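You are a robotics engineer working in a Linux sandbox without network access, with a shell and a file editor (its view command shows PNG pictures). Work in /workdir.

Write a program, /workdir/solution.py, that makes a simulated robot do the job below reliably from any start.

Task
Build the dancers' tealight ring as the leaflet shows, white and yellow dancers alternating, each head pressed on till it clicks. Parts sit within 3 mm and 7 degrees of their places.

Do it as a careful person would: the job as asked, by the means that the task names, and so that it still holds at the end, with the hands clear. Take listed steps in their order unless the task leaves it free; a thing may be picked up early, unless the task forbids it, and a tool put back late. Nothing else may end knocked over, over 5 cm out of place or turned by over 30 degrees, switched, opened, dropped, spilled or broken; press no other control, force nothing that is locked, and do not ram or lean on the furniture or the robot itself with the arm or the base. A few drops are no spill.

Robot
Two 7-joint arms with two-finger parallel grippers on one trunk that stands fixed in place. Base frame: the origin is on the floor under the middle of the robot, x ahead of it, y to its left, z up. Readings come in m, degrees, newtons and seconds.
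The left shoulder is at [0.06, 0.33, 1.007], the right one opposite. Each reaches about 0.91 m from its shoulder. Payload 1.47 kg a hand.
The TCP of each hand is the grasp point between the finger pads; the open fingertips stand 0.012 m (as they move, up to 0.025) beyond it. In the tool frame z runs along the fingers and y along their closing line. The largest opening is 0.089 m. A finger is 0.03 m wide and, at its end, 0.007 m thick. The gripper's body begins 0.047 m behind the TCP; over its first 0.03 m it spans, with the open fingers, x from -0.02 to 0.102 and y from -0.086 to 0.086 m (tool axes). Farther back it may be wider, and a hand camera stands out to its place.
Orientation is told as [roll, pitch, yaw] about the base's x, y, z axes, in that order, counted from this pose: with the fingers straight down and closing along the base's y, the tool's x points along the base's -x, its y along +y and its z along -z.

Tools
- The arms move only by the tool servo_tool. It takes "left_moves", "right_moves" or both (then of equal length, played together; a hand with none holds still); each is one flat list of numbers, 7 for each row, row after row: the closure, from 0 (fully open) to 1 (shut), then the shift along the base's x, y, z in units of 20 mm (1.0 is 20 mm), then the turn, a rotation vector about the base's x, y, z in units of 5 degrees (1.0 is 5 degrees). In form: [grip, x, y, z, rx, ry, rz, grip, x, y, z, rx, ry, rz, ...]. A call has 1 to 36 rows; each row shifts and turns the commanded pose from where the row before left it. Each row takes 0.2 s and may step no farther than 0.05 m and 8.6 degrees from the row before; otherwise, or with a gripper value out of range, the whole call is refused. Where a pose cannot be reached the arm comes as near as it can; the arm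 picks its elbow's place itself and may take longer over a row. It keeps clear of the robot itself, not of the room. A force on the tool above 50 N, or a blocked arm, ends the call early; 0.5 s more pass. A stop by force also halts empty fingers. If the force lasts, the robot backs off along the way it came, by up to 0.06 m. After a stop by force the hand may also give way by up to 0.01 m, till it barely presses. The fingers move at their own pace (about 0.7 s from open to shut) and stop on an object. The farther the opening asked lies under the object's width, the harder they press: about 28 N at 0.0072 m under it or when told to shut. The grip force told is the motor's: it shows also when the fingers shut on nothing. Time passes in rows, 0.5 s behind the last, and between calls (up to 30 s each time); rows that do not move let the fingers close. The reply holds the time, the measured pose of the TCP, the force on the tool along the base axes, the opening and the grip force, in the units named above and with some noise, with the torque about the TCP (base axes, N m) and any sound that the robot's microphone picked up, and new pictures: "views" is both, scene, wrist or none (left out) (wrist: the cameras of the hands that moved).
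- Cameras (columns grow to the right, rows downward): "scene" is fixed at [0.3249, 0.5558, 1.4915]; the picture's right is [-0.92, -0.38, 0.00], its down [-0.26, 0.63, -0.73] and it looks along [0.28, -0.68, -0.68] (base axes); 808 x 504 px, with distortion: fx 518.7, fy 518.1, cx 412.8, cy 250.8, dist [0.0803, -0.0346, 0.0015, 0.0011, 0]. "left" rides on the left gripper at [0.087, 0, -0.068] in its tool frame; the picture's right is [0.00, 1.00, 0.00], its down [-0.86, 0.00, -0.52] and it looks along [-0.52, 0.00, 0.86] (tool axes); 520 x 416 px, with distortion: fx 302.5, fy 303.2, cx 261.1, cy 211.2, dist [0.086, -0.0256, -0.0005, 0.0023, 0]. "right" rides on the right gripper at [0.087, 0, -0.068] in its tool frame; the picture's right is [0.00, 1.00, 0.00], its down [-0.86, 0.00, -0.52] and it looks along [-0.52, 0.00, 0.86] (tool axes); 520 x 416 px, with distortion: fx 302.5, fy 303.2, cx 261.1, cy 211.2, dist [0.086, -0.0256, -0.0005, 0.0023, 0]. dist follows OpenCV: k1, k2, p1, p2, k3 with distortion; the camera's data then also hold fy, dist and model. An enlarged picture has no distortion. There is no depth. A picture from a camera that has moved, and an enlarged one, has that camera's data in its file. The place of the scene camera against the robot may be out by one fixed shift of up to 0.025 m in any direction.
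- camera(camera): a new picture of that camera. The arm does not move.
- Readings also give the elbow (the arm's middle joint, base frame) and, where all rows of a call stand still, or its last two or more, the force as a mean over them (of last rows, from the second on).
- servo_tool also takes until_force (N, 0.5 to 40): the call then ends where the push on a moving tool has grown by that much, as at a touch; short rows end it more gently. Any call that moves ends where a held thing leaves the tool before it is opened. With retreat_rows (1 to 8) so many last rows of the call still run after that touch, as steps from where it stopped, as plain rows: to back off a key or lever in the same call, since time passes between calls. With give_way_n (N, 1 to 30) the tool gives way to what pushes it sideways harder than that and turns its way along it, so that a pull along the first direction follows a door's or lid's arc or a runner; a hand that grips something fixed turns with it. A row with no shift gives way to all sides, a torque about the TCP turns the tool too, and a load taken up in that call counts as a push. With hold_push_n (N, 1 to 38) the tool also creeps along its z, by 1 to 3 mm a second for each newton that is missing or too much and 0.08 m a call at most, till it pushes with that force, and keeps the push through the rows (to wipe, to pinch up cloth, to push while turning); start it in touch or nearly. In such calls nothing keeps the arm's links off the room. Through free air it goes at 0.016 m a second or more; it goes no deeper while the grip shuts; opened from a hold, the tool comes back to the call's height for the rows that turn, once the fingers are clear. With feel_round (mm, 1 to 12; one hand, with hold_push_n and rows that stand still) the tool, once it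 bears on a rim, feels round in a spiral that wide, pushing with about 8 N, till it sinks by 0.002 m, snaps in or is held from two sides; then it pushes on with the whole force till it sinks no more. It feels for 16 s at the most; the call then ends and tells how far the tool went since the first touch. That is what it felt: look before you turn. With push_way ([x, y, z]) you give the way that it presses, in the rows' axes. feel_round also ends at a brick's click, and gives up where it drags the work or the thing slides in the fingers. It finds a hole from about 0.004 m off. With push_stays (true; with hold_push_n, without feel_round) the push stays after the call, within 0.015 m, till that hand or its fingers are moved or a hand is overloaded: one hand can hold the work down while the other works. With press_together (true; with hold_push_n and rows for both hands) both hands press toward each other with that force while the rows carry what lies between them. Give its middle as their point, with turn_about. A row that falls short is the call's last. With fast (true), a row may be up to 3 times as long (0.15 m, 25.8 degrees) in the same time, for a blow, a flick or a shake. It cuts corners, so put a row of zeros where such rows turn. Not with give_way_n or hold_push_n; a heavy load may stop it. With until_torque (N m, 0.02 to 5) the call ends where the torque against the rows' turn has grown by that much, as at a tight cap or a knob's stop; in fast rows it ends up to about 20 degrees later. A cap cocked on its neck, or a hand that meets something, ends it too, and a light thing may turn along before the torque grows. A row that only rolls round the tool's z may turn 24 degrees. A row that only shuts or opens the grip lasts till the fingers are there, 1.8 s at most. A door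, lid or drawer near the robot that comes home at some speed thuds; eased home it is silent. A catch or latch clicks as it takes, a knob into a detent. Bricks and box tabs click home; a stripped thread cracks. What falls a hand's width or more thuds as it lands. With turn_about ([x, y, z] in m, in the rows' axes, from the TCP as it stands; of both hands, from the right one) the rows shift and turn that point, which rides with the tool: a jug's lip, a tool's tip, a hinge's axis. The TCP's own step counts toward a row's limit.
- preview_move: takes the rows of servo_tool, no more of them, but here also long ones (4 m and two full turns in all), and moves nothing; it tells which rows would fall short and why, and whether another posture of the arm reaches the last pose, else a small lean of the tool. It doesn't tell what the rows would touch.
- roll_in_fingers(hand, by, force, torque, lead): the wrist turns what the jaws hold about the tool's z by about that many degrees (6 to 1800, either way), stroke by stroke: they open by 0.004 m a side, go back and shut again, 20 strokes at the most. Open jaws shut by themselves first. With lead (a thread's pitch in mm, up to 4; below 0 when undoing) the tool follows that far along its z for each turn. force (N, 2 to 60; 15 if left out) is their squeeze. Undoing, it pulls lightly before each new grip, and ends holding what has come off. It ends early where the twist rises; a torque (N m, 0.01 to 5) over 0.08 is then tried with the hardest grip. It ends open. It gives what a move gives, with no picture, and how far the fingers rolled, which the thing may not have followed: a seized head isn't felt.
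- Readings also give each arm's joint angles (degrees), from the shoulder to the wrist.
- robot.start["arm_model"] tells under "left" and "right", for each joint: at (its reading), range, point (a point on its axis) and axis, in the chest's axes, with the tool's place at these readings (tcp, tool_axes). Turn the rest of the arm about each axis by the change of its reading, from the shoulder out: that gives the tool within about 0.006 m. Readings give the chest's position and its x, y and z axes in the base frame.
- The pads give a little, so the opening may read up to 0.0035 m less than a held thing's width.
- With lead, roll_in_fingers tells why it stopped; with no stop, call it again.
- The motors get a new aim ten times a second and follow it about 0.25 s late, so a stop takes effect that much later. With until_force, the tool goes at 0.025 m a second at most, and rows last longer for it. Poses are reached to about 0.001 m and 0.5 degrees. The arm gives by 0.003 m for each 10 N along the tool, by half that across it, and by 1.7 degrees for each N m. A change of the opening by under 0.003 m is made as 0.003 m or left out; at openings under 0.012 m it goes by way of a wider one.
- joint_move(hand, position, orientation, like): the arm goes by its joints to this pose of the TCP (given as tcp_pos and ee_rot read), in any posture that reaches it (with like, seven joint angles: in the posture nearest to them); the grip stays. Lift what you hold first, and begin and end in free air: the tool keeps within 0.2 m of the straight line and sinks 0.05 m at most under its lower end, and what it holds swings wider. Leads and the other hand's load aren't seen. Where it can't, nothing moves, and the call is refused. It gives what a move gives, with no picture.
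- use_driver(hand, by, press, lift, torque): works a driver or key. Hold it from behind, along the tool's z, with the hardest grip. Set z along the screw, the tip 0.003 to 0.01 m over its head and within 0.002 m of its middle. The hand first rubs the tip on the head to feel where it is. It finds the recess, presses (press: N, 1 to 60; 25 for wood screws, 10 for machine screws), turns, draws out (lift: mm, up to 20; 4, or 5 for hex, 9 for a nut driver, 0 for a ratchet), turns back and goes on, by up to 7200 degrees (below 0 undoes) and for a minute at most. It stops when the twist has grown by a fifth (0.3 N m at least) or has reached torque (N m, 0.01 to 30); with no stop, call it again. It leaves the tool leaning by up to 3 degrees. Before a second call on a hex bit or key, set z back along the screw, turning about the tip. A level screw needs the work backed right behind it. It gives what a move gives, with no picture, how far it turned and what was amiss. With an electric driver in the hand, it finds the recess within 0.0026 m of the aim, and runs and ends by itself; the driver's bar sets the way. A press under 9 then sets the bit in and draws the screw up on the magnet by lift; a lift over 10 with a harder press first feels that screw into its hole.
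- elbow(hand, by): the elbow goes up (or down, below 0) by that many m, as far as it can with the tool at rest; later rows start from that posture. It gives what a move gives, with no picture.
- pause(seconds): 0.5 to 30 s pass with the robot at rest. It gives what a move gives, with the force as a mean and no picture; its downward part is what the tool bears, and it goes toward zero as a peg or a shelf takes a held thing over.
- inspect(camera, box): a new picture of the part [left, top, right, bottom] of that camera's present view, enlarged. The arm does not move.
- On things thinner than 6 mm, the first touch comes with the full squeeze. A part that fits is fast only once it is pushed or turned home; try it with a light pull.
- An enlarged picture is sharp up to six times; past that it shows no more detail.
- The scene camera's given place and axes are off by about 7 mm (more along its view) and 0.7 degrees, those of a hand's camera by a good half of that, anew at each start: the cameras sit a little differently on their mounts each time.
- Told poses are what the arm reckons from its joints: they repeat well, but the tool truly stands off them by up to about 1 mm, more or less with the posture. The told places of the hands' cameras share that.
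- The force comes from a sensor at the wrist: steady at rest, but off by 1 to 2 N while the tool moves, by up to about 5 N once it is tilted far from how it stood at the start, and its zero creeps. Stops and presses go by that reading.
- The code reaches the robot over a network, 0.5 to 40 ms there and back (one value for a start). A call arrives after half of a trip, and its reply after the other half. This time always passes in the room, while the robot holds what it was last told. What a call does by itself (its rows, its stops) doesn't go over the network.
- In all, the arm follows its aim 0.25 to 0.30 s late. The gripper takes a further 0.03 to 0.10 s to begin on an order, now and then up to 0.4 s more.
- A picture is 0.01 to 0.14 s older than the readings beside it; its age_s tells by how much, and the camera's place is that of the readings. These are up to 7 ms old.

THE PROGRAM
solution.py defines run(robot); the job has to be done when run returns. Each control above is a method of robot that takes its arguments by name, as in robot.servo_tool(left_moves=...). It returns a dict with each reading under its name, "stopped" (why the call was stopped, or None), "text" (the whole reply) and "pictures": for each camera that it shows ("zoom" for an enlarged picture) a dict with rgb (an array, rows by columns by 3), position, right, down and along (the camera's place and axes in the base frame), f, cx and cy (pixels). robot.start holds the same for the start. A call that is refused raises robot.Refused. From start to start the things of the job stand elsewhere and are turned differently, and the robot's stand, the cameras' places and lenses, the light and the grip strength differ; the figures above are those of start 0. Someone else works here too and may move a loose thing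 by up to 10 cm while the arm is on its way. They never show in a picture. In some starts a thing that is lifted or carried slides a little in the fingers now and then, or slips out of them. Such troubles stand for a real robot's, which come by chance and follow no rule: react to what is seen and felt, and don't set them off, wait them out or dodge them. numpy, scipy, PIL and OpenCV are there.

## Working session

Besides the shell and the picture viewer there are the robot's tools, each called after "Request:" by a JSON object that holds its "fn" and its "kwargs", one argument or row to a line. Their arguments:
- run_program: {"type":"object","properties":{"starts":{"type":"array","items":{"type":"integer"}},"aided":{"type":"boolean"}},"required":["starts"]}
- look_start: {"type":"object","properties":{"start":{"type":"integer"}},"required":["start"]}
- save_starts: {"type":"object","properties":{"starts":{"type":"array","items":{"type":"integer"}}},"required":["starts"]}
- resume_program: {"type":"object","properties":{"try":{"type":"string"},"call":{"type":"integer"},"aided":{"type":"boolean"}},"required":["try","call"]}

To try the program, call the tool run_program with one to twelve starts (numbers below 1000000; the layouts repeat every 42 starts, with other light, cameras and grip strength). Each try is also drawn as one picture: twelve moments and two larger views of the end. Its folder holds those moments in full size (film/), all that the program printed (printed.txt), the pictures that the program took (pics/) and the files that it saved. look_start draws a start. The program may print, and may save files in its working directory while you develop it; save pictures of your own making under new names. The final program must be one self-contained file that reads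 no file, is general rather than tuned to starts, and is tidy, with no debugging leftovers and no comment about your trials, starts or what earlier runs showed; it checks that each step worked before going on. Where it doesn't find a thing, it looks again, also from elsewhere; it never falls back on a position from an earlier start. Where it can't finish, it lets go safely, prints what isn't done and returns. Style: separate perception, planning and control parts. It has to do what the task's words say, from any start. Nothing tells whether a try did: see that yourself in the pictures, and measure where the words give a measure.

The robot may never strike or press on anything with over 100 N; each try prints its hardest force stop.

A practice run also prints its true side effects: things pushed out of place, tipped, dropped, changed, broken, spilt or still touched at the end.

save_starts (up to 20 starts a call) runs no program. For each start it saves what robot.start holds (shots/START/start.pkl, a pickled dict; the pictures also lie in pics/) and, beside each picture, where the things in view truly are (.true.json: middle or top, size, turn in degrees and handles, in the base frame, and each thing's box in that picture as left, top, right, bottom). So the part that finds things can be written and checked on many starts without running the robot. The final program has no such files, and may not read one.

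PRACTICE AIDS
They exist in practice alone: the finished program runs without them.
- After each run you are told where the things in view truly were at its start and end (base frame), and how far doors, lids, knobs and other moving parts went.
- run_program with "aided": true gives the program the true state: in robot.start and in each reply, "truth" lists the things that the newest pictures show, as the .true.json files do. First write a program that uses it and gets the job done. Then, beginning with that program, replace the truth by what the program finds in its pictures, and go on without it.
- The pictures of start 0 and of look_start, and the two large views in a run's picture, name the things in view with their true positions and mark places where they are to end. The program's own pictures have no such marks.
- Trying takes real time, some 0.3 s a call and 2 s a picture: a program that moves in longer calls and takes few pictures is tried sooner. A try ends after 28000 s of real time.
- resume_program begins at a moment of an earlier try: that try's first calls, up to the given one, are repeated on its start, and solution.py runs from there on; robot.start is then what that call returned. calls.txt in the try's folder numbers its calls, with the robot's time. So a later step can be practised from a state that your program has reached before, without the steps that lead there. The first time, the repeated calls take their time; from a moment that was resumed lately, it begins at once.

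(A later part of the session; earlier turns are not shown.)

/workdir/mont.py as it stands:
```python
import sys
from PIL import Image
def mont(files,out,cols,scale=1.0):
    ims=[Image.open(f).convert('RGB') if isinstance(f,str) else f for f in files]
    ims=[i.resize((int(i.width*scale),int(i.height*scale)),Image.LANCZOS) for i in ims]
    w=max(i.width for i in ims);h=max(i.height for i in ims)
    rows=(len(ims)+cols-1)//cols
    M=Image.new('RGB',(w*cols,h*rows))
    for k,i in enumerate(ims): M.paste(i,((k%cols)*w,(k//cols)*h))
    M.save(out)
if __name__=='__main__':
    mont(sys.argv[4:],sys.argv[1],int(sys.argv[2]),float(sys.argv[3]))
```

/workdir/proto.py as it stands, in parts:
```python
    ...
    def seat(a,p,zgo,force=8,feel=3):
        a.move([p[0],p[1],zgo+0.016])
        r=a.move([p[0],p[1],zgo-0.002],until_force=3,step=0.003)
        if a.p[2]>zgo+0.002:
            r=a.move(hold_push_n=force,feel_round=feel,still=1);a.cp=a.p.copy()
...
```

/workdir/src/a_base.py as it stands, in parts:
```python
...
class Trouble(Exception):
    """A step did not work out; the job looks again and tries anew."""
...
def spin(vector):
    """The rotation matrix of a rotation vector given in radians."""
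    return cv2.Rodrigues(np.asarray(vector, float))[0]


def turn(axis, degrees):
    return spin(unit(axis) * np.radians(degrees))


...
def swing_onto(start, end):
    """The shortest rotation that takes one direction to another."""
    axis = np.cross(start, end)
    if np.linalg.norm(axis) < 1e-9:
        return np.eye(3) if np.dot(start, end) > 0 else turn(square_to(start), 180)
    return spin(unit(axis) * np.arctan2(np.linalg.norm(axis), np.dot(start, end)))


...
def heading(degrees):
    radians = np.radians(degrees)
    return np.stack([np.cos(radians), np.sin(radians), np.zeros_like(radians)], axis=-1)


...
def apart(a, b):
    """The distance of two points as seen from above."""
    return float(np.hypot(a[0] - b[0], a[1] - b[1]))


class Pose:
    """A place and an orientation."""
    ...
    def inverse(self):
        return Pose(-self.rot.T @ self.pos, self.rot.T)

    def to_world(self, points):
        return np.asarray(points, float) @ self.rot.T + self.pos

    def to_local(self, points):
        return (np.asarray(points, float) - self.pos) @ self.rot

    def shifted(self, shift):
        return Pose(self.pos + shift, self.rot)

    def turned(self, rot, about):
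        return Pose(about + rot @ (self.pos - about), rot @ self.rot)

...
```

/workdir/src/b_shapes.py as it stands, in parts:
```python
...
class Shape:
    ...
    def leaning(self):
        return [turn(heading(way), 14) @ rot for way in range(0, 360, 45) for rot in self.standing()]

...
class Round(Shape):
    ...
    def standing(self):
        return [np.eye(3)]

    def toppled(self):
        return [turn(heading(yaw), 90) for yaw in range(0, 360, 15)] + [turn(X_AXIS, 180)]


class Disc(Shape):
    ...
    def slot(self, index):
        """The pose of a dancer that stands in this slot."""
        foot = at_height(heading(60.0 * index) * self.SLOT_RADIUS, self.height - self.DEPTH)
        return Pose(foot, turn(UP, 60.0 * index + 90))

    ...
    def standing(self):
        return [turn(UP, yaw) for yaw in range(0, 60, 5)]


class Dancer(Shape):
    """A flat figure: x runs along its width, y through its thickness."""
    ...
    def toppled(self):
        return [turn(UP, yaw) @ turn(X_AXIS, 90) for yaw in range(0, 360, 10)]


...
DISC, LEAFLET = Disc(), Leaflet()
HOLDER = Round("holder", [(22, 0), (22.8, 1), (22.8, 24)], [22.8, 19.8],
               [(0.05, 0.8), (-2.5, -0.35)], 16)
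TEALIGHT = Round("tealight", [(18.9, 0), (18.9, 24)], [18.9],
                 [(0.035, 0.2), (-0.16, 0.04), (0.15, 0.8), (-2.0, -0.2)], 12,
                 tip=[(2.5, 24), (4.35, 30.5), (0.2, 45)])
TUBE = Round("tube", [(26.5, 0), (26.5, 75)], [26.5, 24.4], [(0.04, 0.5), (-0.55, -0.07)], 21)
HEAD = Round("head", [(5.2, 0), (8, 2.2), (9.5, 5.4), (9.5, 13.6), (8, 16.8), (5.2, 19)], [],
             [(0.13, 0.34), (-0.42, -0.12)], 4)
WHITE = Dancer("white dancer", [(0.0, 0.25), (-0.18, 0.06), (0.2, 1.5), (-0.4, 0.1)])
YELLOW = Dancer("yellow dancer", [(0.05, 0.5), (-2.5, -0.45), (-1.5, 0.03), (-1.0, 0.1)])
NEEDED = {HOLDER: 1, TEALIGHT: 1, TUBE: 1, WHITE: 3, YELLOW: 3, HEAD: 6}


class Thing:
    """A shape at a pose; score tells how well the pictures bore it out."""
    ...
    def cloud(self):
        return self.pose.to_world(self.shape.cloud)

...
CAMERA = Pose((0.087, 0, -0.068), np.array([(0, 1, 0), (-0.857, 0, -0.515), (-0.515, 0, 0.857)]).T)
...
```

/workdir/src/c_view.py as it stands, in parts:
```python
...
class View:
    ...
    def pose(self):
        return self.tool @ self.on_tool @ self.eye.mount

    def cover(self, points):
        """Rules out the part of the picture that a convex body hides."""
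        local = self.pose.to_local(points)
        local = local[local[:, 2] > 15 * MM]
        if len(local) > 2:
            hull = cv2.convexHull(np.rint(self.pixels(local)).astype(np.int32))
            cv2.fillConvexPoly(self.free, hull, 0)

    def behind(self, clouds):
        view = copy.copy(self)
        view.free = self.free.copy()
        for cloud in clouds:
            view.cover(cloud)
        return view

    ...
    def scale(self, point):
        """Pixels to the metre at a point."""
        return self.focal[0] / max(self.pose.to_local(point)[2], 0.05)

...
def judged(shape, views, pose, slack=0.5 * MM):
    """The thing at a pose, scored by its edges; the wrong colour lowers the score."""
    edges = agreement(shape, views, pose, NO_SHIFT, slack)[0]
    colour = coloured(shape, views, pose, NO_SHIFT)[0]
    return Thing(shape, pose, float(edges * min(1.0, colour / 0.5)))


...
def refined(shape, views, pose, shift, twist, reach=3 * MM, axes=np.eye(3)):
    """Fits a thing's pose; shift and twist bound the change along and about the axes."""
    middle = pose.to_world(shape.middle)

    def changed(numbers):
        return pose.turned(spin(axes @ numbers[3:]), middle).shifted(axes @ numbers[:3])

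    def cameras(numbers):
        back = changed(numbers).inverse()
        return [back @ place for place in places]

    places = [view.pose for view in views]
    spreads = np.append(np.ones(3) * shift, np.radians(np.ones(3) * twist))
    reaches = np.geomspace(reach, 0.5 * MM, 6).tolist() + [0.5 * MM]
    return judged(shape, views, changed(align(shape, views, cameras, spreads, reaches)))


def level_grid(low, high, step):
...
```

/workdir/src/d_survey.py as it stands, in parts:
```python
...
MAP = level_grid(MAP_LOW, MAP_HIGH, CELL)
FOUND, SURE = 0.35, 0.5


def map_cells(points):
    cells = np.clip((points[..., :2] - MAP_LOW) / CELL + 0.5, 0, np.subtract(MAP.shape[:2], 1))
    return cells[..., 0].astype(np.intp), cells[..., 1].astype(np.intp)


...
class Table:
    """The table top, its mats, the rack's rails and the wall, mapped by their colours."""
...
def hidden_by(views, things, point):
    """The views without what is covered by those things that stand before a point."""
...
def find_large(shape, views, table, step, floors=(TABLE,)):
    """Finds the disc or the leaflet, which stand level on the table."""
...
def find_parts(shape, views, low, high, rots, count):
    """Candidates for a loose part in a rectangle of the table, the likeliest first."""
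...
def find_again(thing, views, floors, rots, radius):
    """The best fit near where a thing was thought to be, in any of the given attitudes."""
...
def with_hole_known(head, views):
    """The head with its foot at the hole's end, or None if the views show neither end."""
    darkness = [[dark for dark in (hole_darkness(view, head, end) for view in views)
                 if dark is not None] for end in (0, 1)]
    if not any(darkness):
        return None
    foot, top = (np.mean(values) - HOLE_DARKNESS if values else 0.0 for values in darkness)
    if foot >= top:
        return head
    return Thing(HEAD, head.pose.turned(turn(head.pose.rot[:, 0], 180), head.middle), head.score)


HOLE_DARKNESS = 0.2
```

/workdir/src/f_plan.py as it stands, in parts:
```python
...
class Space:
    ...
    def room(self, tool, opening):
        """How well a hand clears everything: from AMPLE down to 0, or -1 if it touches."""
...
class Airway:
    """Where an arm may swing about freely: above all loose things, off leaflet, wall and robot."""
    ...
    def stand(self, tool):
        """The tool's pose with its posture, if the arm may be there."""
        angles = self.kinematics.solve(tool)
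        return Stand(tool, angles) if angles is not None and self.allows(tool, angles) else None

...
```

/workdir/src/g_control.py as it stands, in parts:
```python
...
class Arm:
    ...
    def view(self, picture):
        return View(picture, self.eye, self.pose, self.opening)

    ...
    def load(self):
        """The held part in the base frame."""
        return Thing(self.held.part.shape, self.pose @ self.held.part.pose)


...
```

```bash
cd /workdir; cat src/f_plan.py src/g_control.py; cat dv.py dev.py
```

```text
# ======================================================================================
# Planning: postures, free space, viewpoints, grips and places to put things.
# ======================================================================================

Stand = collections.namedtuple("Stand", "pose angles")
Grip = collections.namedtuple("Grip", "tool width cost")
Approach = collections.namedtuple("Approach", "part tool hover cost")
Transfer = collections.namedtuple("Transfer", "arm grip pick put")


class Kinematics:
    """One arm's joints. Postures keep the elbow up, where it stays away from the wall."""

    FREE = [0, 1, 3, 4, 5, 6]
    SPARE_REACH, SPARE_ANGLE = 8 * MM, 8

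    def __init__(self, start, hand):
        model = start["arm_model"][hand]
        chest = Pose(start["chest position"], np.array(start["chest axes"]).T)
        self.rest, self.limits = np.array(model["at"]), np.array(model["range"])
        self.points = chest.to_world(model["point"])
        self.axes = unit(np.array(model["axis"]) @ chest.rot.T)
        self.tool = chest @ Pose(model["tcp"], np.array(model["tool_axes"]).T)
        self.shoulder, elbow, wrist = self.points[[1, 3, 5]]
        self.span = np.linalg.norm(elbow - self.shoulder) + np.linalg.norm(wrist - elbow)
        offset = self.tool.to_local(wrist)
        self.wrist_back, self.wrist_aside = -offset[2], np.hypot(*offset[:2])

    def chain(self, angles):
        """The tool's pose and each joint's point and axis."""
        rot, pos = np.eye(3), np.zeros(3)
        points, axes = np.empty((2, 7, 3))
        for k, change in enumerate(np.radians(angles - self.rest)):
            points[k], axes[k] = rot @ self.points[k] + pos, rot @ self.axes[k]
            rot = rot @ spin(self.axes[k] * change)
            pos = points[k] - rot @ self.points[k]
        return Pose(pos, rot) @ self.tool, points, axes

    def links(self, angles):
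        """The middles of balls that cover the arm."""
        points = self.chain(angles)[1][[1, 3, 5, 6]]
        return np.vstack([points[1:], dotted(points[:-1], points[1:], 0.06)[0]])

    def reach_left(self, pose):
        shoulder = pose.to_local(self.shoulder)
        return self.span - np.hypot(np.hypot(*shoulder[:2]) - self.wrist_aside,
                                    shoulder[2] + self.wrist_back)

    def solve(self, pose):
        """The joint angles for a pose, or None."""
        if self.reach_left(pose) < self.SPARE_REACH:
            return None
        sense = np.sign(self.axes[0, 2])
        outward = bearing(pose.pos - self.wrist_back * pose.axis - self.shoulder)
        roll = wrap(outward - bearing(swing_onto(pose.axis, -UP) @ pose.rot[:, 0]))
        lean = np.degrees(np.arctan2(pose.axis @ heading(outward), -pose.axis[2]))
        angles = np.array([sense * outward, 10, 0, 100, 0, 70 - lean, sense * roll])
        for _ in range(30):
            tool, points, axes = self.chain(angles)
            miss = np.append(pose.pos - tool.pos, 0.3 * np.radians(turn_between(tool.rot, pose.rot)))
            if np.abs(miss).max() < 1e-4:
                angles[6] = wrap(angles[6])
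                inside = np.abs(angles - self.limits.mean(axis=1)) < np.ptp(self.limits, axis=1) / 2 \
                    - self.SPARE_ANGLE
                return angles if inside.all() and abs(angles[4]) < 100 else None
            slopes = np.vstack([np.cross(axes, tool.pos - points).T, 0.3 * axes.T])[:, self.FREE]
            step = np.linalg.solve(slopes.T @ slopes + 1e-5 * np.eye(6), slopes.T @ miss)
            angles[self.FREE] += np.degrees(step * min(1, 0.4 / np.abs(step).max()))
        return None


class Space:
    """A map of how high things stand, widened by several margins."""

    MARGINS = np.array([2, 4, 8, 12, 18]) * MM
    AMPLE = 2
    LINK_SIDE, LINK_BELOW = 0.085, 0.065

    def __init__(self, table, things, least_height=0.0):
        heights = np.maximum(table.ground, np.float32(least_height))
        for thing in things:
            cloud = thing.cloud
            np.maximum.at(heights, map_cells(cloud), cloud[:, 2].astype(np.float32))

        def widened(margin):
            return cv2.dilate(heights, np.ones((2 * round(margin / CELL) + 1,) * 2, np.uint8))

        self.heights = np.array([widened(margin) for margin in self.MARGINS])
        self.for_links = widened(self.LINK_SIDE)

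    def room(self, tool, opening):
        """How well a hand clears everything: from AMPLE down to 0, or -1 if it touches."""
        points, bulky = hand_points(round(opening, 3))
        points = tool.to_world(points)
        rows, columns = map_cells(points)
        for level in range(self.AMPLE, -1, -1):
            if (points[:, 2] > self.heights[level + 2 * bulky, rows, columns] + 1.2 * MM).all():
                return level
        return -1

    def clears(self, points):
        return bool((points[:, 2] > self.heights[self.AMPLE][map_cells(points)]).all())

    def clears_links(self, links):
        return bool((links[:, 2] - self.LINK_BELOW > self.for_links[map_cells(links)]).all())


class Airway:
    """Where an arm may swing about freely: above all loose things, off leaflet, wall and robot."""

    def __init__(self, arm, space, other_links, opening, load=None):
        self.kinematics, self.space, self.other_links = arm.kinematics, space, other_links
        self.now, self.home, self.opening = arm.angles, arm.home.angles, opening
        self.load = np.empty((0, 3)) if load is None else load.cloud[::7]

    def allows(self, tool, angles, level=Space.AMPLE):
        links = self.kinematics.links(angles)
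        gaps = np.linalg.norm(np.vstack([links, tool.pos])[:, None] - self.other_links, axis=2)
        return (self.space.room(tool, self.opening) >= level and self.space.clears_links(links)
                and self.space.clears(tool.to_world(self.load)) and gaps.min() > 0.16)

    def stand(self, tool):
        """The tool's pose with its posture, if the arm may be there."""
        angles = self.kinematics.solve(tool)
        return Stand(tool, angles) if angles is not None and self.allows(tool, angles) else None

    def is_open(self, start, end):
        count = int(np.abs(end - start)[:6].max() / 2.5 + abs(end - start)[6] / 12) + 3
        return all(self.allows(self.kinematics.chain(angles)[0], angles, level=1)
                   for angles in np.linspace(start, end, count)[1:-1])

    def route(self, goal):
        """Stands that lead to the goal; the arm draws up toward its rest as far as need be."""
        folding = np.array([0, 1, 1, 1, 1, 1, 0])
        for share in (0, 0.12, 0.3, 0.6, 1):
            first, last = (angles + share * folding * (self.home - angles)
                           for angles in (self.now, goal.angles))
            for stops in ([(first + last) / 2], [first, last]) if share else ([],):
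                way = [self.now, *stops, goal.angles]
                if all(self.is_open(a, b) for a, b in zip(way, way[1:])):
                    return [Stand(self.kinematics.chain(stop)[0], stop) for stop in stops] + [goal]
        raise Trouble("there is no free way for the arm")

    def hover(self, tool):
        """A stand above a working pose, drawn in a little if the arm is too short."""
        lowest = tool.to_world(np.vstack([hand_points(round(self.opening, 3))[0], self.load]))[:, 2].min()
        above = tool.shifted(UP * max(CLUTTER + 12 * MM - lowest, 0.03))
        inward = unit(at_height(self.kinematics.shoulder - tool.pos, 0))
        stands = (self.stand(above.shifted(inward * pull * MM)) for pull in (0, 10, 20, 30))
        return next((stand for stand in stands if stand), None)

    def viewpoint(self, point, side, slant, distance):
        """A stand from which the camera sees a point, above the fingers, from the given side."""
        way = np.sin(np.radians(slant)) * heading(side) + np.cos(np.radians(slant)) * UP
        sight = turn(Y_AXIS, 9) @ CAMERA.axis
        rot = swing_onto(FINGERS_DOWN @ sight, -way) @ FINGERS_DOWN
        rots = sorted((turn(way, roll) @ rot for roll in range(0, 360, 20)), key=lambda rot: rot[2, 2])
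        stands = (self.stand(Pose(point + way * distance - rot @ CAMERA.pos, rot))
                  for rot in rots if rot[2, 2] < -0.45)
        return next((stand for stand in stands if stand), None)

    def effort(self, stand):
        return float(np.abs((stand.angles - self.now) * (1, 1, 1, 1, 1, 0.7, 0.3)).max())


def level_tool(side, pitch):
    """The hand pointing down with its camera to one side, then pitched to raise the camera."""
    return turn(UP, side - 180) @ turn(Y_AXIS, pitch) @ FINGERS_DOWN


def grips(shape):
    """Ways to hold a part across its axis or by its faces, the surest first.

    Each names a point on the axis, how far behind the fingertips it lies on the pads,
    how far off their middle, and the hand's pitch.
    """
    width = Dancer.THICKNESS if isinstance(shape, Dancer) else shape.width
    choices = {
        HEAD: ([(9.5, 6.5), (9.5, 4)], (0, 5, -5, 8, -8), (0, 15, 30, 45, 55, 65, 75, -15, -30, -45, -55)),
        HOLDER: ([(18, 6), (12, 6)], (0, 6, -6), (0, 15, 30, 45, 55, -15, -30, -40, -55)),
        TEALIGHT: ([(20, 5), (14, 6)], (0, 6, -6), (0, 15, 30, 45, 55, -15, -30, -40, -55)),
        TUBE: ([(60, 14), (45, 14)], (0,), (0, 15, 30, 45, 55, -15, -30, -40, -55)),
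    }.get(shape, ([(66, 9)], (0,), (0, 12, 24, -12, -24)))
    result = []
    for (rank, (height, depth)), aside, pitch in itertools.product(enumerate(choices[0]), *choices[1:]):
        rot = level_tool(180, pitch)
        on_pads = np.array([aside * MM, 0, fingertips(width) - depth * MM])
        result.append(Grip(Pose(UP * height * MM - rot @ on_pads, rot), width,
                           12 * rank + 2 * abs(aside) + 0.1 * abs(pitch)))
    return sorted(result, key=lambda grip: grip.cost)


def alike_poses(shape, pose):
    """The poses in which a part looks and fits the same."""
    if isinstance(shape, Dancer):
        return [pose, pose @ Pose(rot=turn(UP, 180))]
    level = np.cross(pose.axis, UP)
    start = bearing(level @ pose.rot) + 90 if np.linalg.norm(level) > 0.05 else 0
    return [pose @ Pose(rot=turn(UP, start + yaw)) for yaw in range(0, 360, 15)]


def best_approach(airway, space, parts, grip, gap):
    """The easiest way to have the hand, with this grip, at one of the part's poses."""
    kinematics, rated = airway.kinematics, []
    for part, extra in parts:
        tool = part @ grip.tool
        tilt, reach = angle_between(tool.axis, -UP), kinematics.reach_left(tool)
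        if tilt > 76 or reach < kinematics.SPARE_REACH:
            continue
        room = space.room(tool, grip.width + 2 * gap)
        if room >= 0 and space.room(tool, grip.width) >= 0:
            roll = abs(wrap(bearing(tool.pos - kinematics.shoulder) - bearing(tool.rot[:, 0])))
            cost = (extra + 0.6 * tilt + 15 * (Space.AMPLE - room) + max(0, 0.03 - reach) / MM
                    + 0.03 * roll + 0.5 * max(0, roll - 140))
            rated.append((cost, len(rated), part, tool))
    for cost, _, part, tool in sorted(rated)[:30]:
        angles = kinematics.solve(tool)
        if angles is None or not space.clears_links(kinematics.links(angles)):
            continue
        hover = airway.hover(tool)
        if hover and np.abs(hover.angles - angles).max() < 45:
            return Approach(part, tool, hover, cost)
    return None


def free_spots(table, things, shape, kinematics, near, kept_clear):
    """Level places within easy reach where a part can stand on its own, the nearest first."""
    points, ground = MAP[::5, ::5].reshape(-1, 3), table.ground[::5, ::5].reshape(-1)
    size = 2 * int((shape.width / 2 + 12 * MM) / CELL) + 1
    level = cv2.morphologyEx(table.ground, cv2.MORPH_GRADIENT, np.ones((size, size), np.uint8)) < MM
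    inland = cv2.erode(table.top.astype(np.uint8), np.ones((61, 61), np.uint8)) > 0
    reach = np.linalg.norm((points - kinematics.shoulder)[:, :2], axis=1)
    good = (level & inland)[::5, ::5].reshape(-1) & (ground < MAT + MM) & (reach > 0.33) & (reach < 0.68)
    good &= np.linalg.norm((points - kept_clear)[:, :2], axis=1) > 0.15
    points = points[good] + UP * ground[good, None]
    space = Space(table, things)
    gap = np.where(space.heights[0] > MAT + 2 * MM, 0, 1).astype(np.uint8)
    gap = cv2.distanceTransform(gap, cv2.DIST_L2, 3)[map_cells(points)] * CELL - shape.width / 2
    cost = np.linalg.norm((points - near)[:, :2], axis=1) * 0.2 + np.maximum(0, 0.07 - gap) * 3 \
        + np.maximum(0, reach[good] - 0.58)
    spots = [Thing(shape, Pose(point), -price) for point, price in zip(points[gap > 0.02], cost[gap > 0.02])]
    return [spot.pose.pos for spot in distinct(spots, 4, 0.05)]


def disc_place(table, things, disc, left, right):
    """Where the disc should stand so that the hands reach all its slots."""
    def strain(points):
        far = [np.linalg.norm((points - arm.shoulder)[..., :2], axis=-1) + Disc.SLOT_RADIUS
               - arm.span - arm.wrist_aside for arm in (left, right)]
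        return 10 * np.maximum(0, far[0] + 0.045) + 2 * np.maximum(0, far[1] + 0.025)

    if strain(disc.middle) < 0.1:
        return disc.pose.pos
    bare = (table.top & (table.ground < TABLE + MM)).astype(np.uint8)
    points = MAP[cv2.distanceTransform(bare, cv2.DIST_L2, 5) * CELL > DISC.width / 2 + 10 * MM][::7]
    points = np.vstack([points + UP * TABLE, disc.pose.pos])
    moved = np.linalg.norm(points - disc.pose.pos, axis=1)
    cost = strain(points) + 0.3 * moved + 0.05 * (moved > MM)
    for thing in things:
        gap = np.linalg.norm((points - thing.middle)[:, :2], axis=1) - elbow_room(thing.shape)
        cost += (gap < 0) * (10 if isinstance(thing.shape, Dancer) else 0.04)
    return points[cost.argmin()]


def elbow_room(shape):
    """How far from the disc's middle a loose part must lie for the hand to get at it."""
    return DISC.width / 2 + shape.width / 2 + 16 * MM


# ======================================================================================
# Control: one arm's moves, its grip and its camera.
# ======================================================================================

class Arm:
    ROW_SHIFT, ROW_TURN = 0.02, 5.0
    HOMES = {"left": (0.27, 0.50, 1.13), "right": (0.30, -0.33, 1.13)}

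    def __init__(self, robot, hand):
        self.robot, self.hand = robot, hand
        self.kinematics = Kinematics(robot.start, hand)
        home = Pose(self.HOMES[hand], level_tool(0, 0))
        self.home = Stand(home, self.kinematics.solve(home))
        self.eye = Eye()
        self.closure = 0.0
        self.held = None
        self.note(robot.start)
        self.lens = self.view(robot.start["pictures"][hand])

    def note(self, reply):
        rot = Rotation.from_euler("xyz", reply[f"{self.hand}_ee_rot"], degrees=True).as_matrix()
        self.pose = Pose(reply[f"{self.hand}_tcp_pos"], rot @ FINGERS_DOWN)
        self.angles = np.array(reply[f"{self.hand}_joint angles"], float)
        self.opening = float(np.clip(reply[f"{self.hand}_gripper_width"], 0, WIDEST))
        self.force = np.array(reply[f"{self.hand}_wrist_force"], float)
        self.heard = str(reply.get("heard") or "")
        self.stop = reply.get("stopped") or ""

    def call(self, control, **arguments):
        try:
            reply = getattr(self.robot, control)(**arguments)
        except self.robot.Refused as refusal:
            raise Trouble(f"the robot refused a move: {refusal}") from refusal
        self.note(reply)
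        if self.held and ("left the tool" in self.stop or self.opening < self.held.width - 5 * MM):
            name, self.held = self.held.part.shape.name, None
            raise Dropped(f"the {name} slipped out of the fingers")
        if "its limit" in self.stop or "blocked" in self.stop:
            raise Trouble(f"the {self.hand} hand met something")
        return reply

    def rows(self, count, shift=np.zeros(3), twist=np.zeros(3), **options):
        row = [self.closure, *(shift / count / self.ROW_SHIFT), *(twist / count / self.ROW_TURN)]
        moves = {f"{self.hand}_moves": [float(number) for number in row] * count}
        self.call("servo_tool", views="none", **moves, **options)

    def line(self, goal, touch=None, pace=0.025):
        """Moves straight to a pose; tells whether a touch of that many newtons came first."""
        shift, twist = goal.pos - self.pose.pos, turn_between(self.pose.rot, goal.rot)
        count = int(min(36, max(np.linalg.norm(shift) / pace, np.linalg.norm(twist) / 6) + 1))
        self.rows(count, shift, twist, **({"until_force": touch} if touch else {}))
        return bool(self.stop)

    def misses(self, goal):
        return (float(np.linalg.norm(goal.pos - self.pose.pos)),
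                float(np.linalg.norm(turn_between(self.pose.rot, goal.rot))))

    def move(self, goal, guarded=False, within=2.5 * MM):
        """Moves straight to a pose through what should be free air."""
        for _ in range(3):
            if self.line(goal, touch=8 if guarded else None):
                raise Trouble(f"the {self.hand} hand met something")
            shift, twist = self.misses(goal)
            if shift < within and twist < 1:
                return
        if shift > 4 * MM or twist > 2:
            raise Trouble(f"the {self.hand} arm fell short")

    def swing(self, stand):
        """Goes to a stand by the joints."""
        angles = Rotation.from_matrix(stand.pose.rot @ FINGERS_DOWN).as_euler("xyz", degrees=True)
        self.call("joint_move", hand=self.hand, position=stand.pose.pos.tolist(),
                  orientation=angles.tolist(), like=stand.angles.tolist())
        if self.misses(stand.pose)[0] > 0.01:
            raise Trouble(f"the {self.hand} arm fell short")

    def press(self, force, seconds, **options):
        """Bears down with a force, following whatever gives way."""
        self.rows(round(seconds / 0.2), hold_push_n=force, push_way=[0, 0, -1], **options)

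    def open_to(self, opening):
        self.held = None
        closure = float(np.clip(1 - opening / WIDEST, 0, 1))
        if abs(closure - self.closure) > 0.01:
            self.closure = closure
            self.rows(2)

    def shut(self):
        self.closure = 1.0
        self.rows(2)

    def view(self, picture):
        return View(picture, self.eye, self.pose, self.opening)

    def look(self, point=None, size=None):
        """A picture; given a point and a size, one enlarged to show about that much round it."""
        if point is not None:
            lens = self.lens.from_hand(self.pose)
            whole = np.array(lens.free.shape[::-1])
            half = whole / 2 * max(size * lens.scale(point) / whole[1], 1 / 5)
            if half[0] < 0.4 * whole[0]:
                centre = np.clip(lens.project(point), half, whole - half)
                box = np.rint([centre - half, centre + half]).astype(int).ravel().tolist()
                return self.view(self.call("inspect", camera=self.hand, box=box)["pictures"]["zoom"])
        return self.view(self.call("camera", camera=self.hand)["pictures"][self.hand])

    def load(self):
        """The held part in the base frame."""
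        return Thing(self.held.part.shape, self.pose @ self.held.part.pose)


Held = collections.namedtuple("Held", "part width")
from dev import *
import time
exec(''.join(open(f).read() for f in sorted(glob.glob('/workdir/src/[a-z]_*.py'))))
def view_of(f,eye,opening=WIDEST):
    p=pic(f);told=Pose(p['position'],Rotation.from_matrix(np.array([p['right'],p['down'],p['along']]).T).as_matrix())
    return View(p,eye,told@CAMERA.inverse(),opening)
def overlay(v,things,scale=2,colour=(0,255,0)):
    im=draw(v,[],scale=scale)
    for t in things:
        P=t.pose.to_world(t.shape.edges(t.pose.to_local(v.pose.pos))[0]);P=P[v.pose.to_local(P)[:,2]>.02];draw(v,P,colour,scale,im)
    return im
SH={'slotted disc':DISC,'dancer':WHITE,'brass holder':HOLDER,'battery tealight':TEALIGHT,'clear tube shade':TUBE,'bead head':HEAD}
def true_thing(t):
    s=SH[t['name']];R=turn(UP,t['yaw']+(30 if s is DISC else 0));c=np.array(t['centre'])
    return Thing(s,Pose(at_height(c,t['foot_top_z'][0] if t['tilt']<45 else c[2]-.0095),R))
import glob,json,sys,os,pickle
import numpy as np, cv2
from PIL import Image
from mont import mont
np.set_printoptions(precision=4,suppress=True,linewidth=170)
def pic(f):
    d=json.load(open(f.replace('.png','.json')));d['rgb']=np.array(Image.open(f).convert('RGB'));return d
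def truth(n):
    T={}
    for c in('scene','left','right'):
        for t in json.load(open(f'shots/{n}/pics/000_{c}.true.json'))['things']: T[(t['name'],tuple(t['centre']))]=t
    return list(T.values())
def draw(view,pts,colour=(0,255,0),scale=2,im=None):
    if im is None: im=cv2.resize(np.clip(view.rgb,0,255).astype('u1'),None,fx=scale,fy=scale,interpolation=cv2.INTER_CUBIC)
    if len(pts):
        for u,v in view.project(pts):
            if abs(u)<5000 and abs(v)<5000: cv2.circle(im,(int(round((u+.5)*scale-.5)),int(round((v+.5)*scale-.5))),1,colour,-1)
    return im
def save(ims,cols,name='pics/a.png',scale=1): mont([Image.fromarray(i) for i in ims],name,cols,scale)
```

View /workdir/start0/pics/000_scene.png

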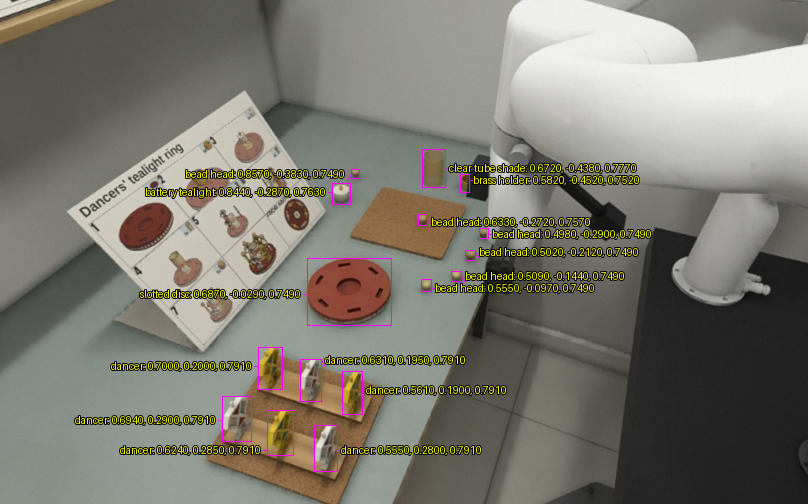

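```bash
cd /workdir; cat t5.py; ls runs; ls runs/008_start2 runs/008_start2/pics; cat shots/0/pics/000_scene.true.json | head -c 2500; cat short.sh; cat exp4.py | head -80
```

```text
from dv import *
ims=[]
for n in map(int,sys.argv[1:]):
    fs=[f for f in sorted(glob.glob(f'runs/008_start{n}/pics/*.png')) if '000_' not in f and 'zoom' not in f]
    E={'left':Eye(),'right':Eye()};V=[view_of(f,E['left' if 'left' in f else 'right']) for f in fs]
    t=time.time()
    for e in E.values():learn_table_tint([v for v in V if v.eye is e])
    T=Table(V);t1=time.time()
    D=find_large(DISC,V,T,6*MM);t2=time.time();L=find_large(LEAFLET,V,T,12*MM);t3=time.time()
    print(n,'table',T.low,T.high,'disc',D.pose.pos,round(D.score,2),'leaf',L and (L.pose.pos,bearing(L.pose.rot[:,0]),round(L.score,2)),np.round([t1-t,t2-t1,t3-t2],1))
    TT=[true_thing(t) for t in truth(n)]
    al=[D]+([L] if L else [])
    for s,c in NEEDED.items():
        t=time.time();W=[v.behind([L.cloud[::50]]) if L else v for v in (V[:1] if isinstance(s,Dancer) else V[1:])]
        F=find_parts(s,W,T.low,T.high,s.standing(),c);al+=F[:c]
        def err(f):
            c=[np.linalg.norm(f.middle-q.middle) for q in TT if q.shape is s or (q.shape is WHITE and s is YELLOW)];return round(min(c)*1e3) if c else -1
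        print('   ',s.name,round(time.time()-t,1),[(round(f.score,2),err(f)) for f in F])
    ims.append(overlay(V[2],al,1));ims.append(cv2.applyColorMap(np.clip((T.ground[::-1,::-1]-.72)*5000,0,255).astype('u1'),cv2.COLORMAP_TURBO)[100:516,150:800,::-1].copy())
save(ims,4,scale=.7)
001_start0
003_start1
004_start1
005_start1
006_start0
007_start1
008_start12
008_start14
008_start16
008_start17
008_start18
008_start2
008_start6
008_start8
009_start1
010_start1
runs/008_start2:
calls.txt
film
film.png
pics
printed.txt
solution.py

runs/008_start2/pics:
000_left.json
000_left.png
000_right.json
000_right.png
000_scene.json
000_scene.png
002_left.json
002_left.png
005_right.json
005_right.png
006_zoom.json
006_zoom.png
007_zoom.json
007_zoom.png
008_zoom.json
008_zoom.png
009_zoom.json
009_zoom.png
011_right.json
011_right.png
013_right.json
013_right.png
{"time_s": 0.0, "things": [{"name": "slotted disc", "centre": [0.687, -0.029, 0.749], "size": [0.16, 0.16, 0.018], "yaw": -83.0, "tilt": 0, "foot_top_z": [0.74, 0.758], "box": [307, 258, 391, 325]}, {"name": "dancer", "centre": [0.555, 0.28, 0.791], "size": [0.052, 0.008, 0.087], "yaw": -86.0, "tilt": 0, "foot_top_z": [0.748, 0.835], "box": [314, 425, 337, 471]}, {"name": "dancer", "centre": [0.624, 0.285, 0.791], "size": [0.052, 0.008, 0.087], "yaw": -86.0, "tilt": 0, "foot_top_z": [0.748, 0.835], "box": [267, 410, 293, 455]}, {"name": "dancer", "centre": [0.694, 0.29, 0.791], "size": [0.052, 0.008, 0.087], "yaw": -86.0, "tilt": 0, "foot_top_z": [0.748, 0.835], "box": [222, 396, 251, 441]}, {"name": "dancer", "centre": [0.7, 0.2, 0.791], "size": [0.052, 0.008, 0.087], "yaw": -86.0, "tilt": 0, "foot_top_z": [0.748, 0.835], "box": [258, 347, 282, 389]}, {"name": "dancer", "centre": [0.631, 0.195, 0.791], "size": [0.052, 0.008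, 0.087], "yaw": -86.0, "tilt": 0, "foot_top_z": [0.748, 0.835], "box": [300, 359, 321, 401]}, {"name": "dancer", "centre": [0.561, 0.19, 0.791], "size": [0.052, 0.008, 0.087], "yaw": -86.0, "tilt": 0, "foot_top_z": [0.748, 0.835], "box": [342, 371, 362, 414]}, {"name": "brass holder", "centre": [0.582, -0.452, 0.752], "size": [0.046, 0.046, 0.024], "yaw": 9.0, "tilt": 0, "foot_top_z": [0.74, 0.764], "box": [460, 174, 469, 192]}, {"name": "battery tealight", "centre": [0.844, -0.287, 0.763], "size": [0.038, 0.038, 0.045], "yaw": -162.0, "tilt": 0, "foot_top_z": [0.74, 0.785], "box": [332, 183, 350, 204]}, {"name": "clear tube shade", "centre": [0.672, -0.438, 0.777], "size": [0.053, 0.053, 0.075], "yaw": 91.0, "tilt": 0, "foot_top_z": [0.74, 0.815], "box": [422, 149, 445, 187]}, {"name": "bead head", "centre": [0.502, -0.212, 0.749], "size": [0.019, 0.019, 0.019], "yaw": 164.0, "tilt": 0, "foot_top_z": [0.74, 0.759], "box": [465, 250, 475, 260]}, {"name": "bead head", "centre": [0.555, -0.097, 0.749], "size": [0.019, 0.019, 0.019], "yaw": 107.0, "tilt": 0, "foot_top_z": [0.74, 0.759], "box": [421, 279, 431, 291]}, {"name": "bead head", "centre": [0.509, -0.144, 0.749], "size": [0.019, 0.019, 0.019], "yaw": 168.0, "tilt": 0, "foot_top_z": [0.74, 0.759], "box": [451, 271, 461, 281]}, {"name": "bead head", "centre": [0.857, -0.383, 0.749], "size": [0.019, 0.019, 0.019], "yaw": -52.0, "tilt": 0, "foot_top_z": [0.74, 0.759], "box": [351, 169, 359, 178]}, {"name": "bead head", "centre": [0.633, -0.272, 0.757], "size": [0.019, 0.019, 0.019], "sed -e 's/; the commanded pose.*//' -e 's/the force on the tool changed by as much as was asked/TOUCH/' -e 's/  */ /g' "$1" | grep -v "^ \[\"stopped\|^ \['stopped" 
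def tip(w): return .012+.055*np.cos(np.arcsin((w/2-.009)/.055))-.04204
def START(robot): return pickle.load(open('/workdir/shots/1/start.pkl','rb'))
def run(robot):
    robot.start['arm_model']=1
    L=Arm(robot,'left');A=Arm(robot,'right')
    def look(a):
        return robot.camera(camera=a.h)
    def at(a,c,phi,pitch):
        R=tool(phi,pitch);a.jm(np.array(c)-R@[0.087,0,-0.068],R)
    # upright bead
    c=np.array([.472,-.238]);h=.004+.025
    A.jm(np.array([*c,.9]),tool(-79));A.move([*c,.748+h],grip=.55);look(A);A.move(grip=1,still=2);A.move([*c,.92]);look(A)
    p=np.array([.474,.0058])
    A.move([*p,.92]);A.move([*p,.845+h]);look(A);robot.inspect(camera='right',box=[190,200,330,312])
    A.move([*p,.822+h],until_force=3);print('foot',A.p[2]-h);robot.inspect(camera='right',box=[190,200,330,312])
    for f in (3,6,10,14,18,22,26):
        r=A.move(hold_push_n=f,still=4);print(f,'foot',A.p[2]-h,r['text'][-200:] if 'heard' in r['text'] else '', {k:v for k,v in r.items() if k not in('text','pictures','truth') and not k.startswith(('left','right','chest'))})
    robot.inspect(camera='right',box=[190,200,330,312])
    A.move(grip=.6,still=2);A.move([*p,.92]);r=look(A);print(find(r['truth'],'bead head'),find(r['truth'],'dancer'))
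    # lying bead
    c=np.array([.349,-.193]);
    A.jm(np.array([*c,.86]),tool(-90));look(A);robot.inspect(camera='right',box=[190,100,330,212])
    A.jm(np.array([*c,.86]),tool(0));look(A);robot.inspect(camera='right',box=[190,100,330,212])
    A.jm(np.array([*c,.86]),tool(90));look(A);robot.inspect(camera='right',box=[190,100,330,212])
```

```bash
cd /workdir; python - <<'E'
import re
def sub(f,a,b):
    s=open(f).read();assert s.count(a)==1,(f,a,s.count(a));open(f,'w').write(s.replace(a,b))
# seats
sub('src/b_shapes.py','''NEEDED = {HOLDER: 1, TEALIGHT: 1, TUBE: 1, WHITE: 3, YELLOW: 3, HEAD: 6}
''','''
# A seat: the part, its pose on the disc, how deep it goes in and the seat that guides it.
Seat = collections.namedtuple("Seat", "shape pose depth base")
RECESS = Seat(HOLDER, Pose(UP * 8 * MM), 10 * MM, None)
SLOTS = [Seat((WHITE, YELLOW)[k % 2], DISC.slot(k), 10 * MM, None) for k in (0, 2, 4, 1, 3, 5)]
PEGS = [Seat(HEAD, slot.pose.shifted(UP * Dancer.SHOULDERS), 11 * MM, slot) for slot in SLOTS]
SEATS = [RECESS, Seat(TEALIGHT, Pose(UP * 13 * MM), 19 * MM, RECESS),
         Seat(TUBE, Pose(UP * 18 * MM), 14 * MM, RECESS), *SLOTS, *PEGS]
''')
sub('src/c_view.py','''            cv2.fillConvexPoly(self.free, hull, 0)
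''','''            cv2.fillConvexPoly(self.free, hull, 0)
            cv2.polylines(self.free, [hull], True, 0, 2 + int(2 * MM * self.scale(points.mean(axis=0))))
''')
sub('src/c_view.py','''    """Fits a thing's pose; shift and twist bound the change along and about the axes."""
    middle = pose.to_world(shape.middle)

    def changed(numbers):
        return pose.turned(spin(axes @ numbers[3:]), middle).shifted(axes @ numbers[:3])

    def cameras(numbers):
        back = changed(numbers).inverse()
        return [back @ place for place in places]

    places = [view.pose for view in views]
    spreads = np.append(np.ones(3) * shift, np.radians(np.ones(3) * twist))
''','''    """Fits a thing's pose; shift and twist bound the change along and about the axes.

    Its size is left a little loose, so that blurred edges are not taken for nearness.
    """
    middle = pose.to_world(shape.middle)

    def changed(numbers):
        return pose.turned(spin(axes @ numbers[3:6]), middle).shifted(axes @ numbers[:3])

    def cameras(numbers):
        back = changed(numbers).inverse()
        return [back @ place.shifted((place.pos - middle) * numbers[6]) for place in places]

    places = [view.pose for view in views]
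    spreads = [*(np.ones(3) * shift), *np.radians(np.ones(3) * twist), 0.3 * MM / shape.width]
''')
sub('src/d_survey.py','''FOUND, SURE = 0.35, 0.5
''','''FOUND, SURE = 0.35, 0.5
HOLE_DARKNESS = 0.2
''')
sub('src/d_survey.py','''

HOLE_DARKNESS = 0.2
''' if False else '''head.middle), head.score)


HOLE_DARKNESS = 0.2
''','''head.middle), head.score)
''')
E
cat > src/e_scene.py <<'E'


class Scene:
    """All that is known of the table, of the ring so far and of the loose parts."""

    def __init__(self, views):
        self.table = Table(views)
        self.leaflet = find_large(LEAFLET, views, self.table, 12 * MM)
        self.disc = None
        self.filled, self.loose = [], []

    def at_seat(self, seat):
        return Thing(seat.shape, self.disc.pose @ seat.pose)

    def seated(self, but=None):
        return [self.at_seat(seat) for seat in self.filled if seat is not but]

    def things(self, but=None):
        things = [self.leaflet, self.disc, *self.seated(), *self.loose]
        return [thing for thing in things if thing is not None and thing is not but]

    def empty_seats(self):
        return [seat for seat in SEATS if seat not in self.filled]

    def find_disc(self, views):
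        """Looks for the disc all over the table; the dancers on it tell how it is turned."""
        disc = find_large(DISC, views, self.table, 6 * MM)
        if disc is None:
            raise Trouble("the disc is not in sight")
        slots = [seat for seat in self.filled if seat in SLOTS]
        if slots:
            poses = [disc.pose @ Pose(rot=turn(UP, yaw)) for yaw in np.arange(0, 360, 2.5)]
            disc.pose = max(poses, key=lambda pose: sum(
                judged(slot.shape, views, pose @ slot.pose, slack=2 * MM).score for slot in slots))
        self.disc = disc

    def follow_disc(self, views, held=()):
        """Fits the disc anew where it was last seen."""
        views = [view.behind(thing.cloud[::5] for thing in (*self.seated(), *held)) for view in views]
        disc = refined(DISC, views, self.disc.pose, (4 * MM, 4 * MM, 0.2 * MM), (0.05, 0.05, 4), 4 * MM)
        if disc.score < FOUND:
            raise Trouble("the disc is not where it was")
        self.disc = disc

    def seen_at_seat(self, seat, views, held=(), firm=False):
        """Fits the part at a seat; if firm, it is known to stand upright and fully home."""
        part = self.at_seat(seat)
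        others = [self.at_seat(other) for other in self.filled
                  if other is not seat and (other.shape is not TUBE or seat.base is not RECESS)]
        views = hidden_by([view.behind(thing.cloud[::5] for thing in held) for view in views],
                          [other for other in others if apart(other.middle, part.middle) > 0.01],
                          part.middle)
        shift, twist = ((1.5 * MM, 1.5 * MM, 0.2 * MM), (0.3, 0.3, 3)) if firm else (2 * MM, 3)
        return refined(seat.shape, views, part.pose, shift, twist)

    def sought(self, shape, views, low, high, toppled):
        """Candidates for the loose parts of one kind."""
        count = sum(seat.shape is shape for seat in self.empty_seats())
        rots = shape.standing() + (shape.toppled() if toppled and shape is not HEAD else [])
        hiding = [thing.cloud[::40] for thing in (self.leaflet, *self.seated()) if thing]
        views = [view.behind(hiding) for view in views]
        found = find_parts(shape, views, low, high, rots, count) if count else []
        return [part for part in found if self.table.top[map_cells(part.middle)]]

    def list_loose(self, parts):
        """Keeps the best of the candidates that claim the same room."""
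        self.loose = []
        for part in sorted(parts, key=lambda part: -part.score):
            if all(apart(part.middle, other.middle) > 0.35 * (part.shape.width + other.shape.width)
                   for other in (*self.loose, *self.seated())):
                self.loose.append(part)

    def studied(self, part, views):
        """A loose part as close pictures show it, standing, leaning or toppled."""
        shape = part.shape
        views = hidden_by(views, self.things(but=part), part.middle)
        floors = self.table.floors(part.middle, shape.width / 2)
        upright = shape.standing() if shape is not HEAD else shape.standing() + shape.toppled()[:12]
        fit = find_again(part, views, floors, upright, 7 * MM)
        if fit.score < SURE:
            rots = shape.leaning() + shape.toppled()
            fit = find_again(fit, views, floors, rots, 10 * MM)
        return fit

    def replace(self, part, by=None):
        self.loose = [other for other in self.loose if other is not part] + ([by] if by else [])
E
python - <<'E'
def sub(f,a,b):
    s=open(f).read();assert s.count(a)==1,(f,a,s.count(a));open(f,'w').write(s.replace(a,b))
f='/workdir/src/f_plan.py'
sub(f,'''    def viewpoint(self, point, side, slant, distance):
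        """A stand from which the camera sees a point, above the fingers, from the given side."""
        way = np.sin(np.radians(slant)) * heading(side) + np.cos(np.radians(slant)) * UP
        sight = turn(Y_AXIS, 9) @ CAMERA.axis
        rot = swing_onto(FINGERS_DOWN @ sight, -way) @ FINGERS_DOWN
        rots = sorted((turn(way, roll) @ rot for roll in range(0, 360, 20)), key=lambda rot: rot[2, 2])
        stands = (self.stand(Pose(point + way * distance - rot @ CAMERA.pos, rot))
                  for rot in rots if rot[2, 2] < -0.45)
        return next((stand for stand in stands if stand), None)
''','''    def aimed(self, point, rots, distance):
        """The first stand, of the hand turned in these ways, that has a point in clear view."""
        stands = (self.stand(Pose(point - rot @ (CAMERA.pos + self.SIGHT * distance), rot))
                  for rot in rots)
        return next((stand for stand in stands if stand), None)

    def viewpoint(self, point, way, distance):
        """A stand from which the camera sees a point from the given direction."""
        rot = swing_onto(FINGERS_DOWN @ self.SIGHT, -way) @ FINGERS_DOWN
        rots = sorted((turn(way, roll) @ rot for roll in range(0, 360, 20)), key=lambda rot: rot[2, 2])
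        return self.aimed(point, [rot for rot in rots if rot[2, 2] < -0.45], distance)
''')
sub(f,'''off leaflet, wall and robot."""

    def __init__''','''off leaflet, wall and robot."""

    SIGHT = turn(Y_AXIS, 9) @ CAMERA.axis

    def __init__''')
E
python - <<'E'
import numpy as np
exec(open('/workdir/dv.py').read().replace('from dev import *','import sys;sys.path.insert(0,"/workdir");from dev import *'))
print(Airway.SIGHT, CAMERA.axis, CAMERA.rot.T@Airway.SIGHT)
for n in (0,5,9):
    s=pickle.load(open(f'/workdir/shots/{n}/start.pkl','rb'))
    for h in('left','right'):
        p=s['pictures'][h];rot=Rotation.from_euler("xyz", s[f"{h}_ee_rot"], degrees=True).as_matrix()@FINGERS_DOWN
        T=Pose(s[f'{h}_tcp_pos'],rot);print(n,h,T.to_local(p['position']),np.array(p['along'])@T.rot,p['f'],p['rgb'].shape)
E
```

```text
[-0.3746  0.      0.927 ] [-0.515  0.     0.857] [ 0.     -0.1564  0.9874]
0 left [ 0.0866  0.0003 -0.0675] [-0.5175 -0.0005  0.8557] 302.5 (416, 520, 3)
0 right [ 0.0861  0.0004 -0.067 ] [-0.5167 -0.0004  0.8561] 302.5 (416, 520, 3)
5 left [ 0.0861 -0.0001 -0.0676] [-0.517  -0.0003  0.8559] 302.5 (416, 520, 3)
5 right [ 0.0859 -0.0003 -0.0662] [-0.517  -0.0006  0.856 ] 302.5 (416, 520, 3)
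9 left [ 0.0865  0.0001 -0.0678] [-0.5166 -0.0011  0.8562] 302.5 (416, 520, 3)
9 right [ 0.0867  0.0007 -0.0665] [-0.517  -0.0011  0.8559] 302.5 (416, 520, 3)
```

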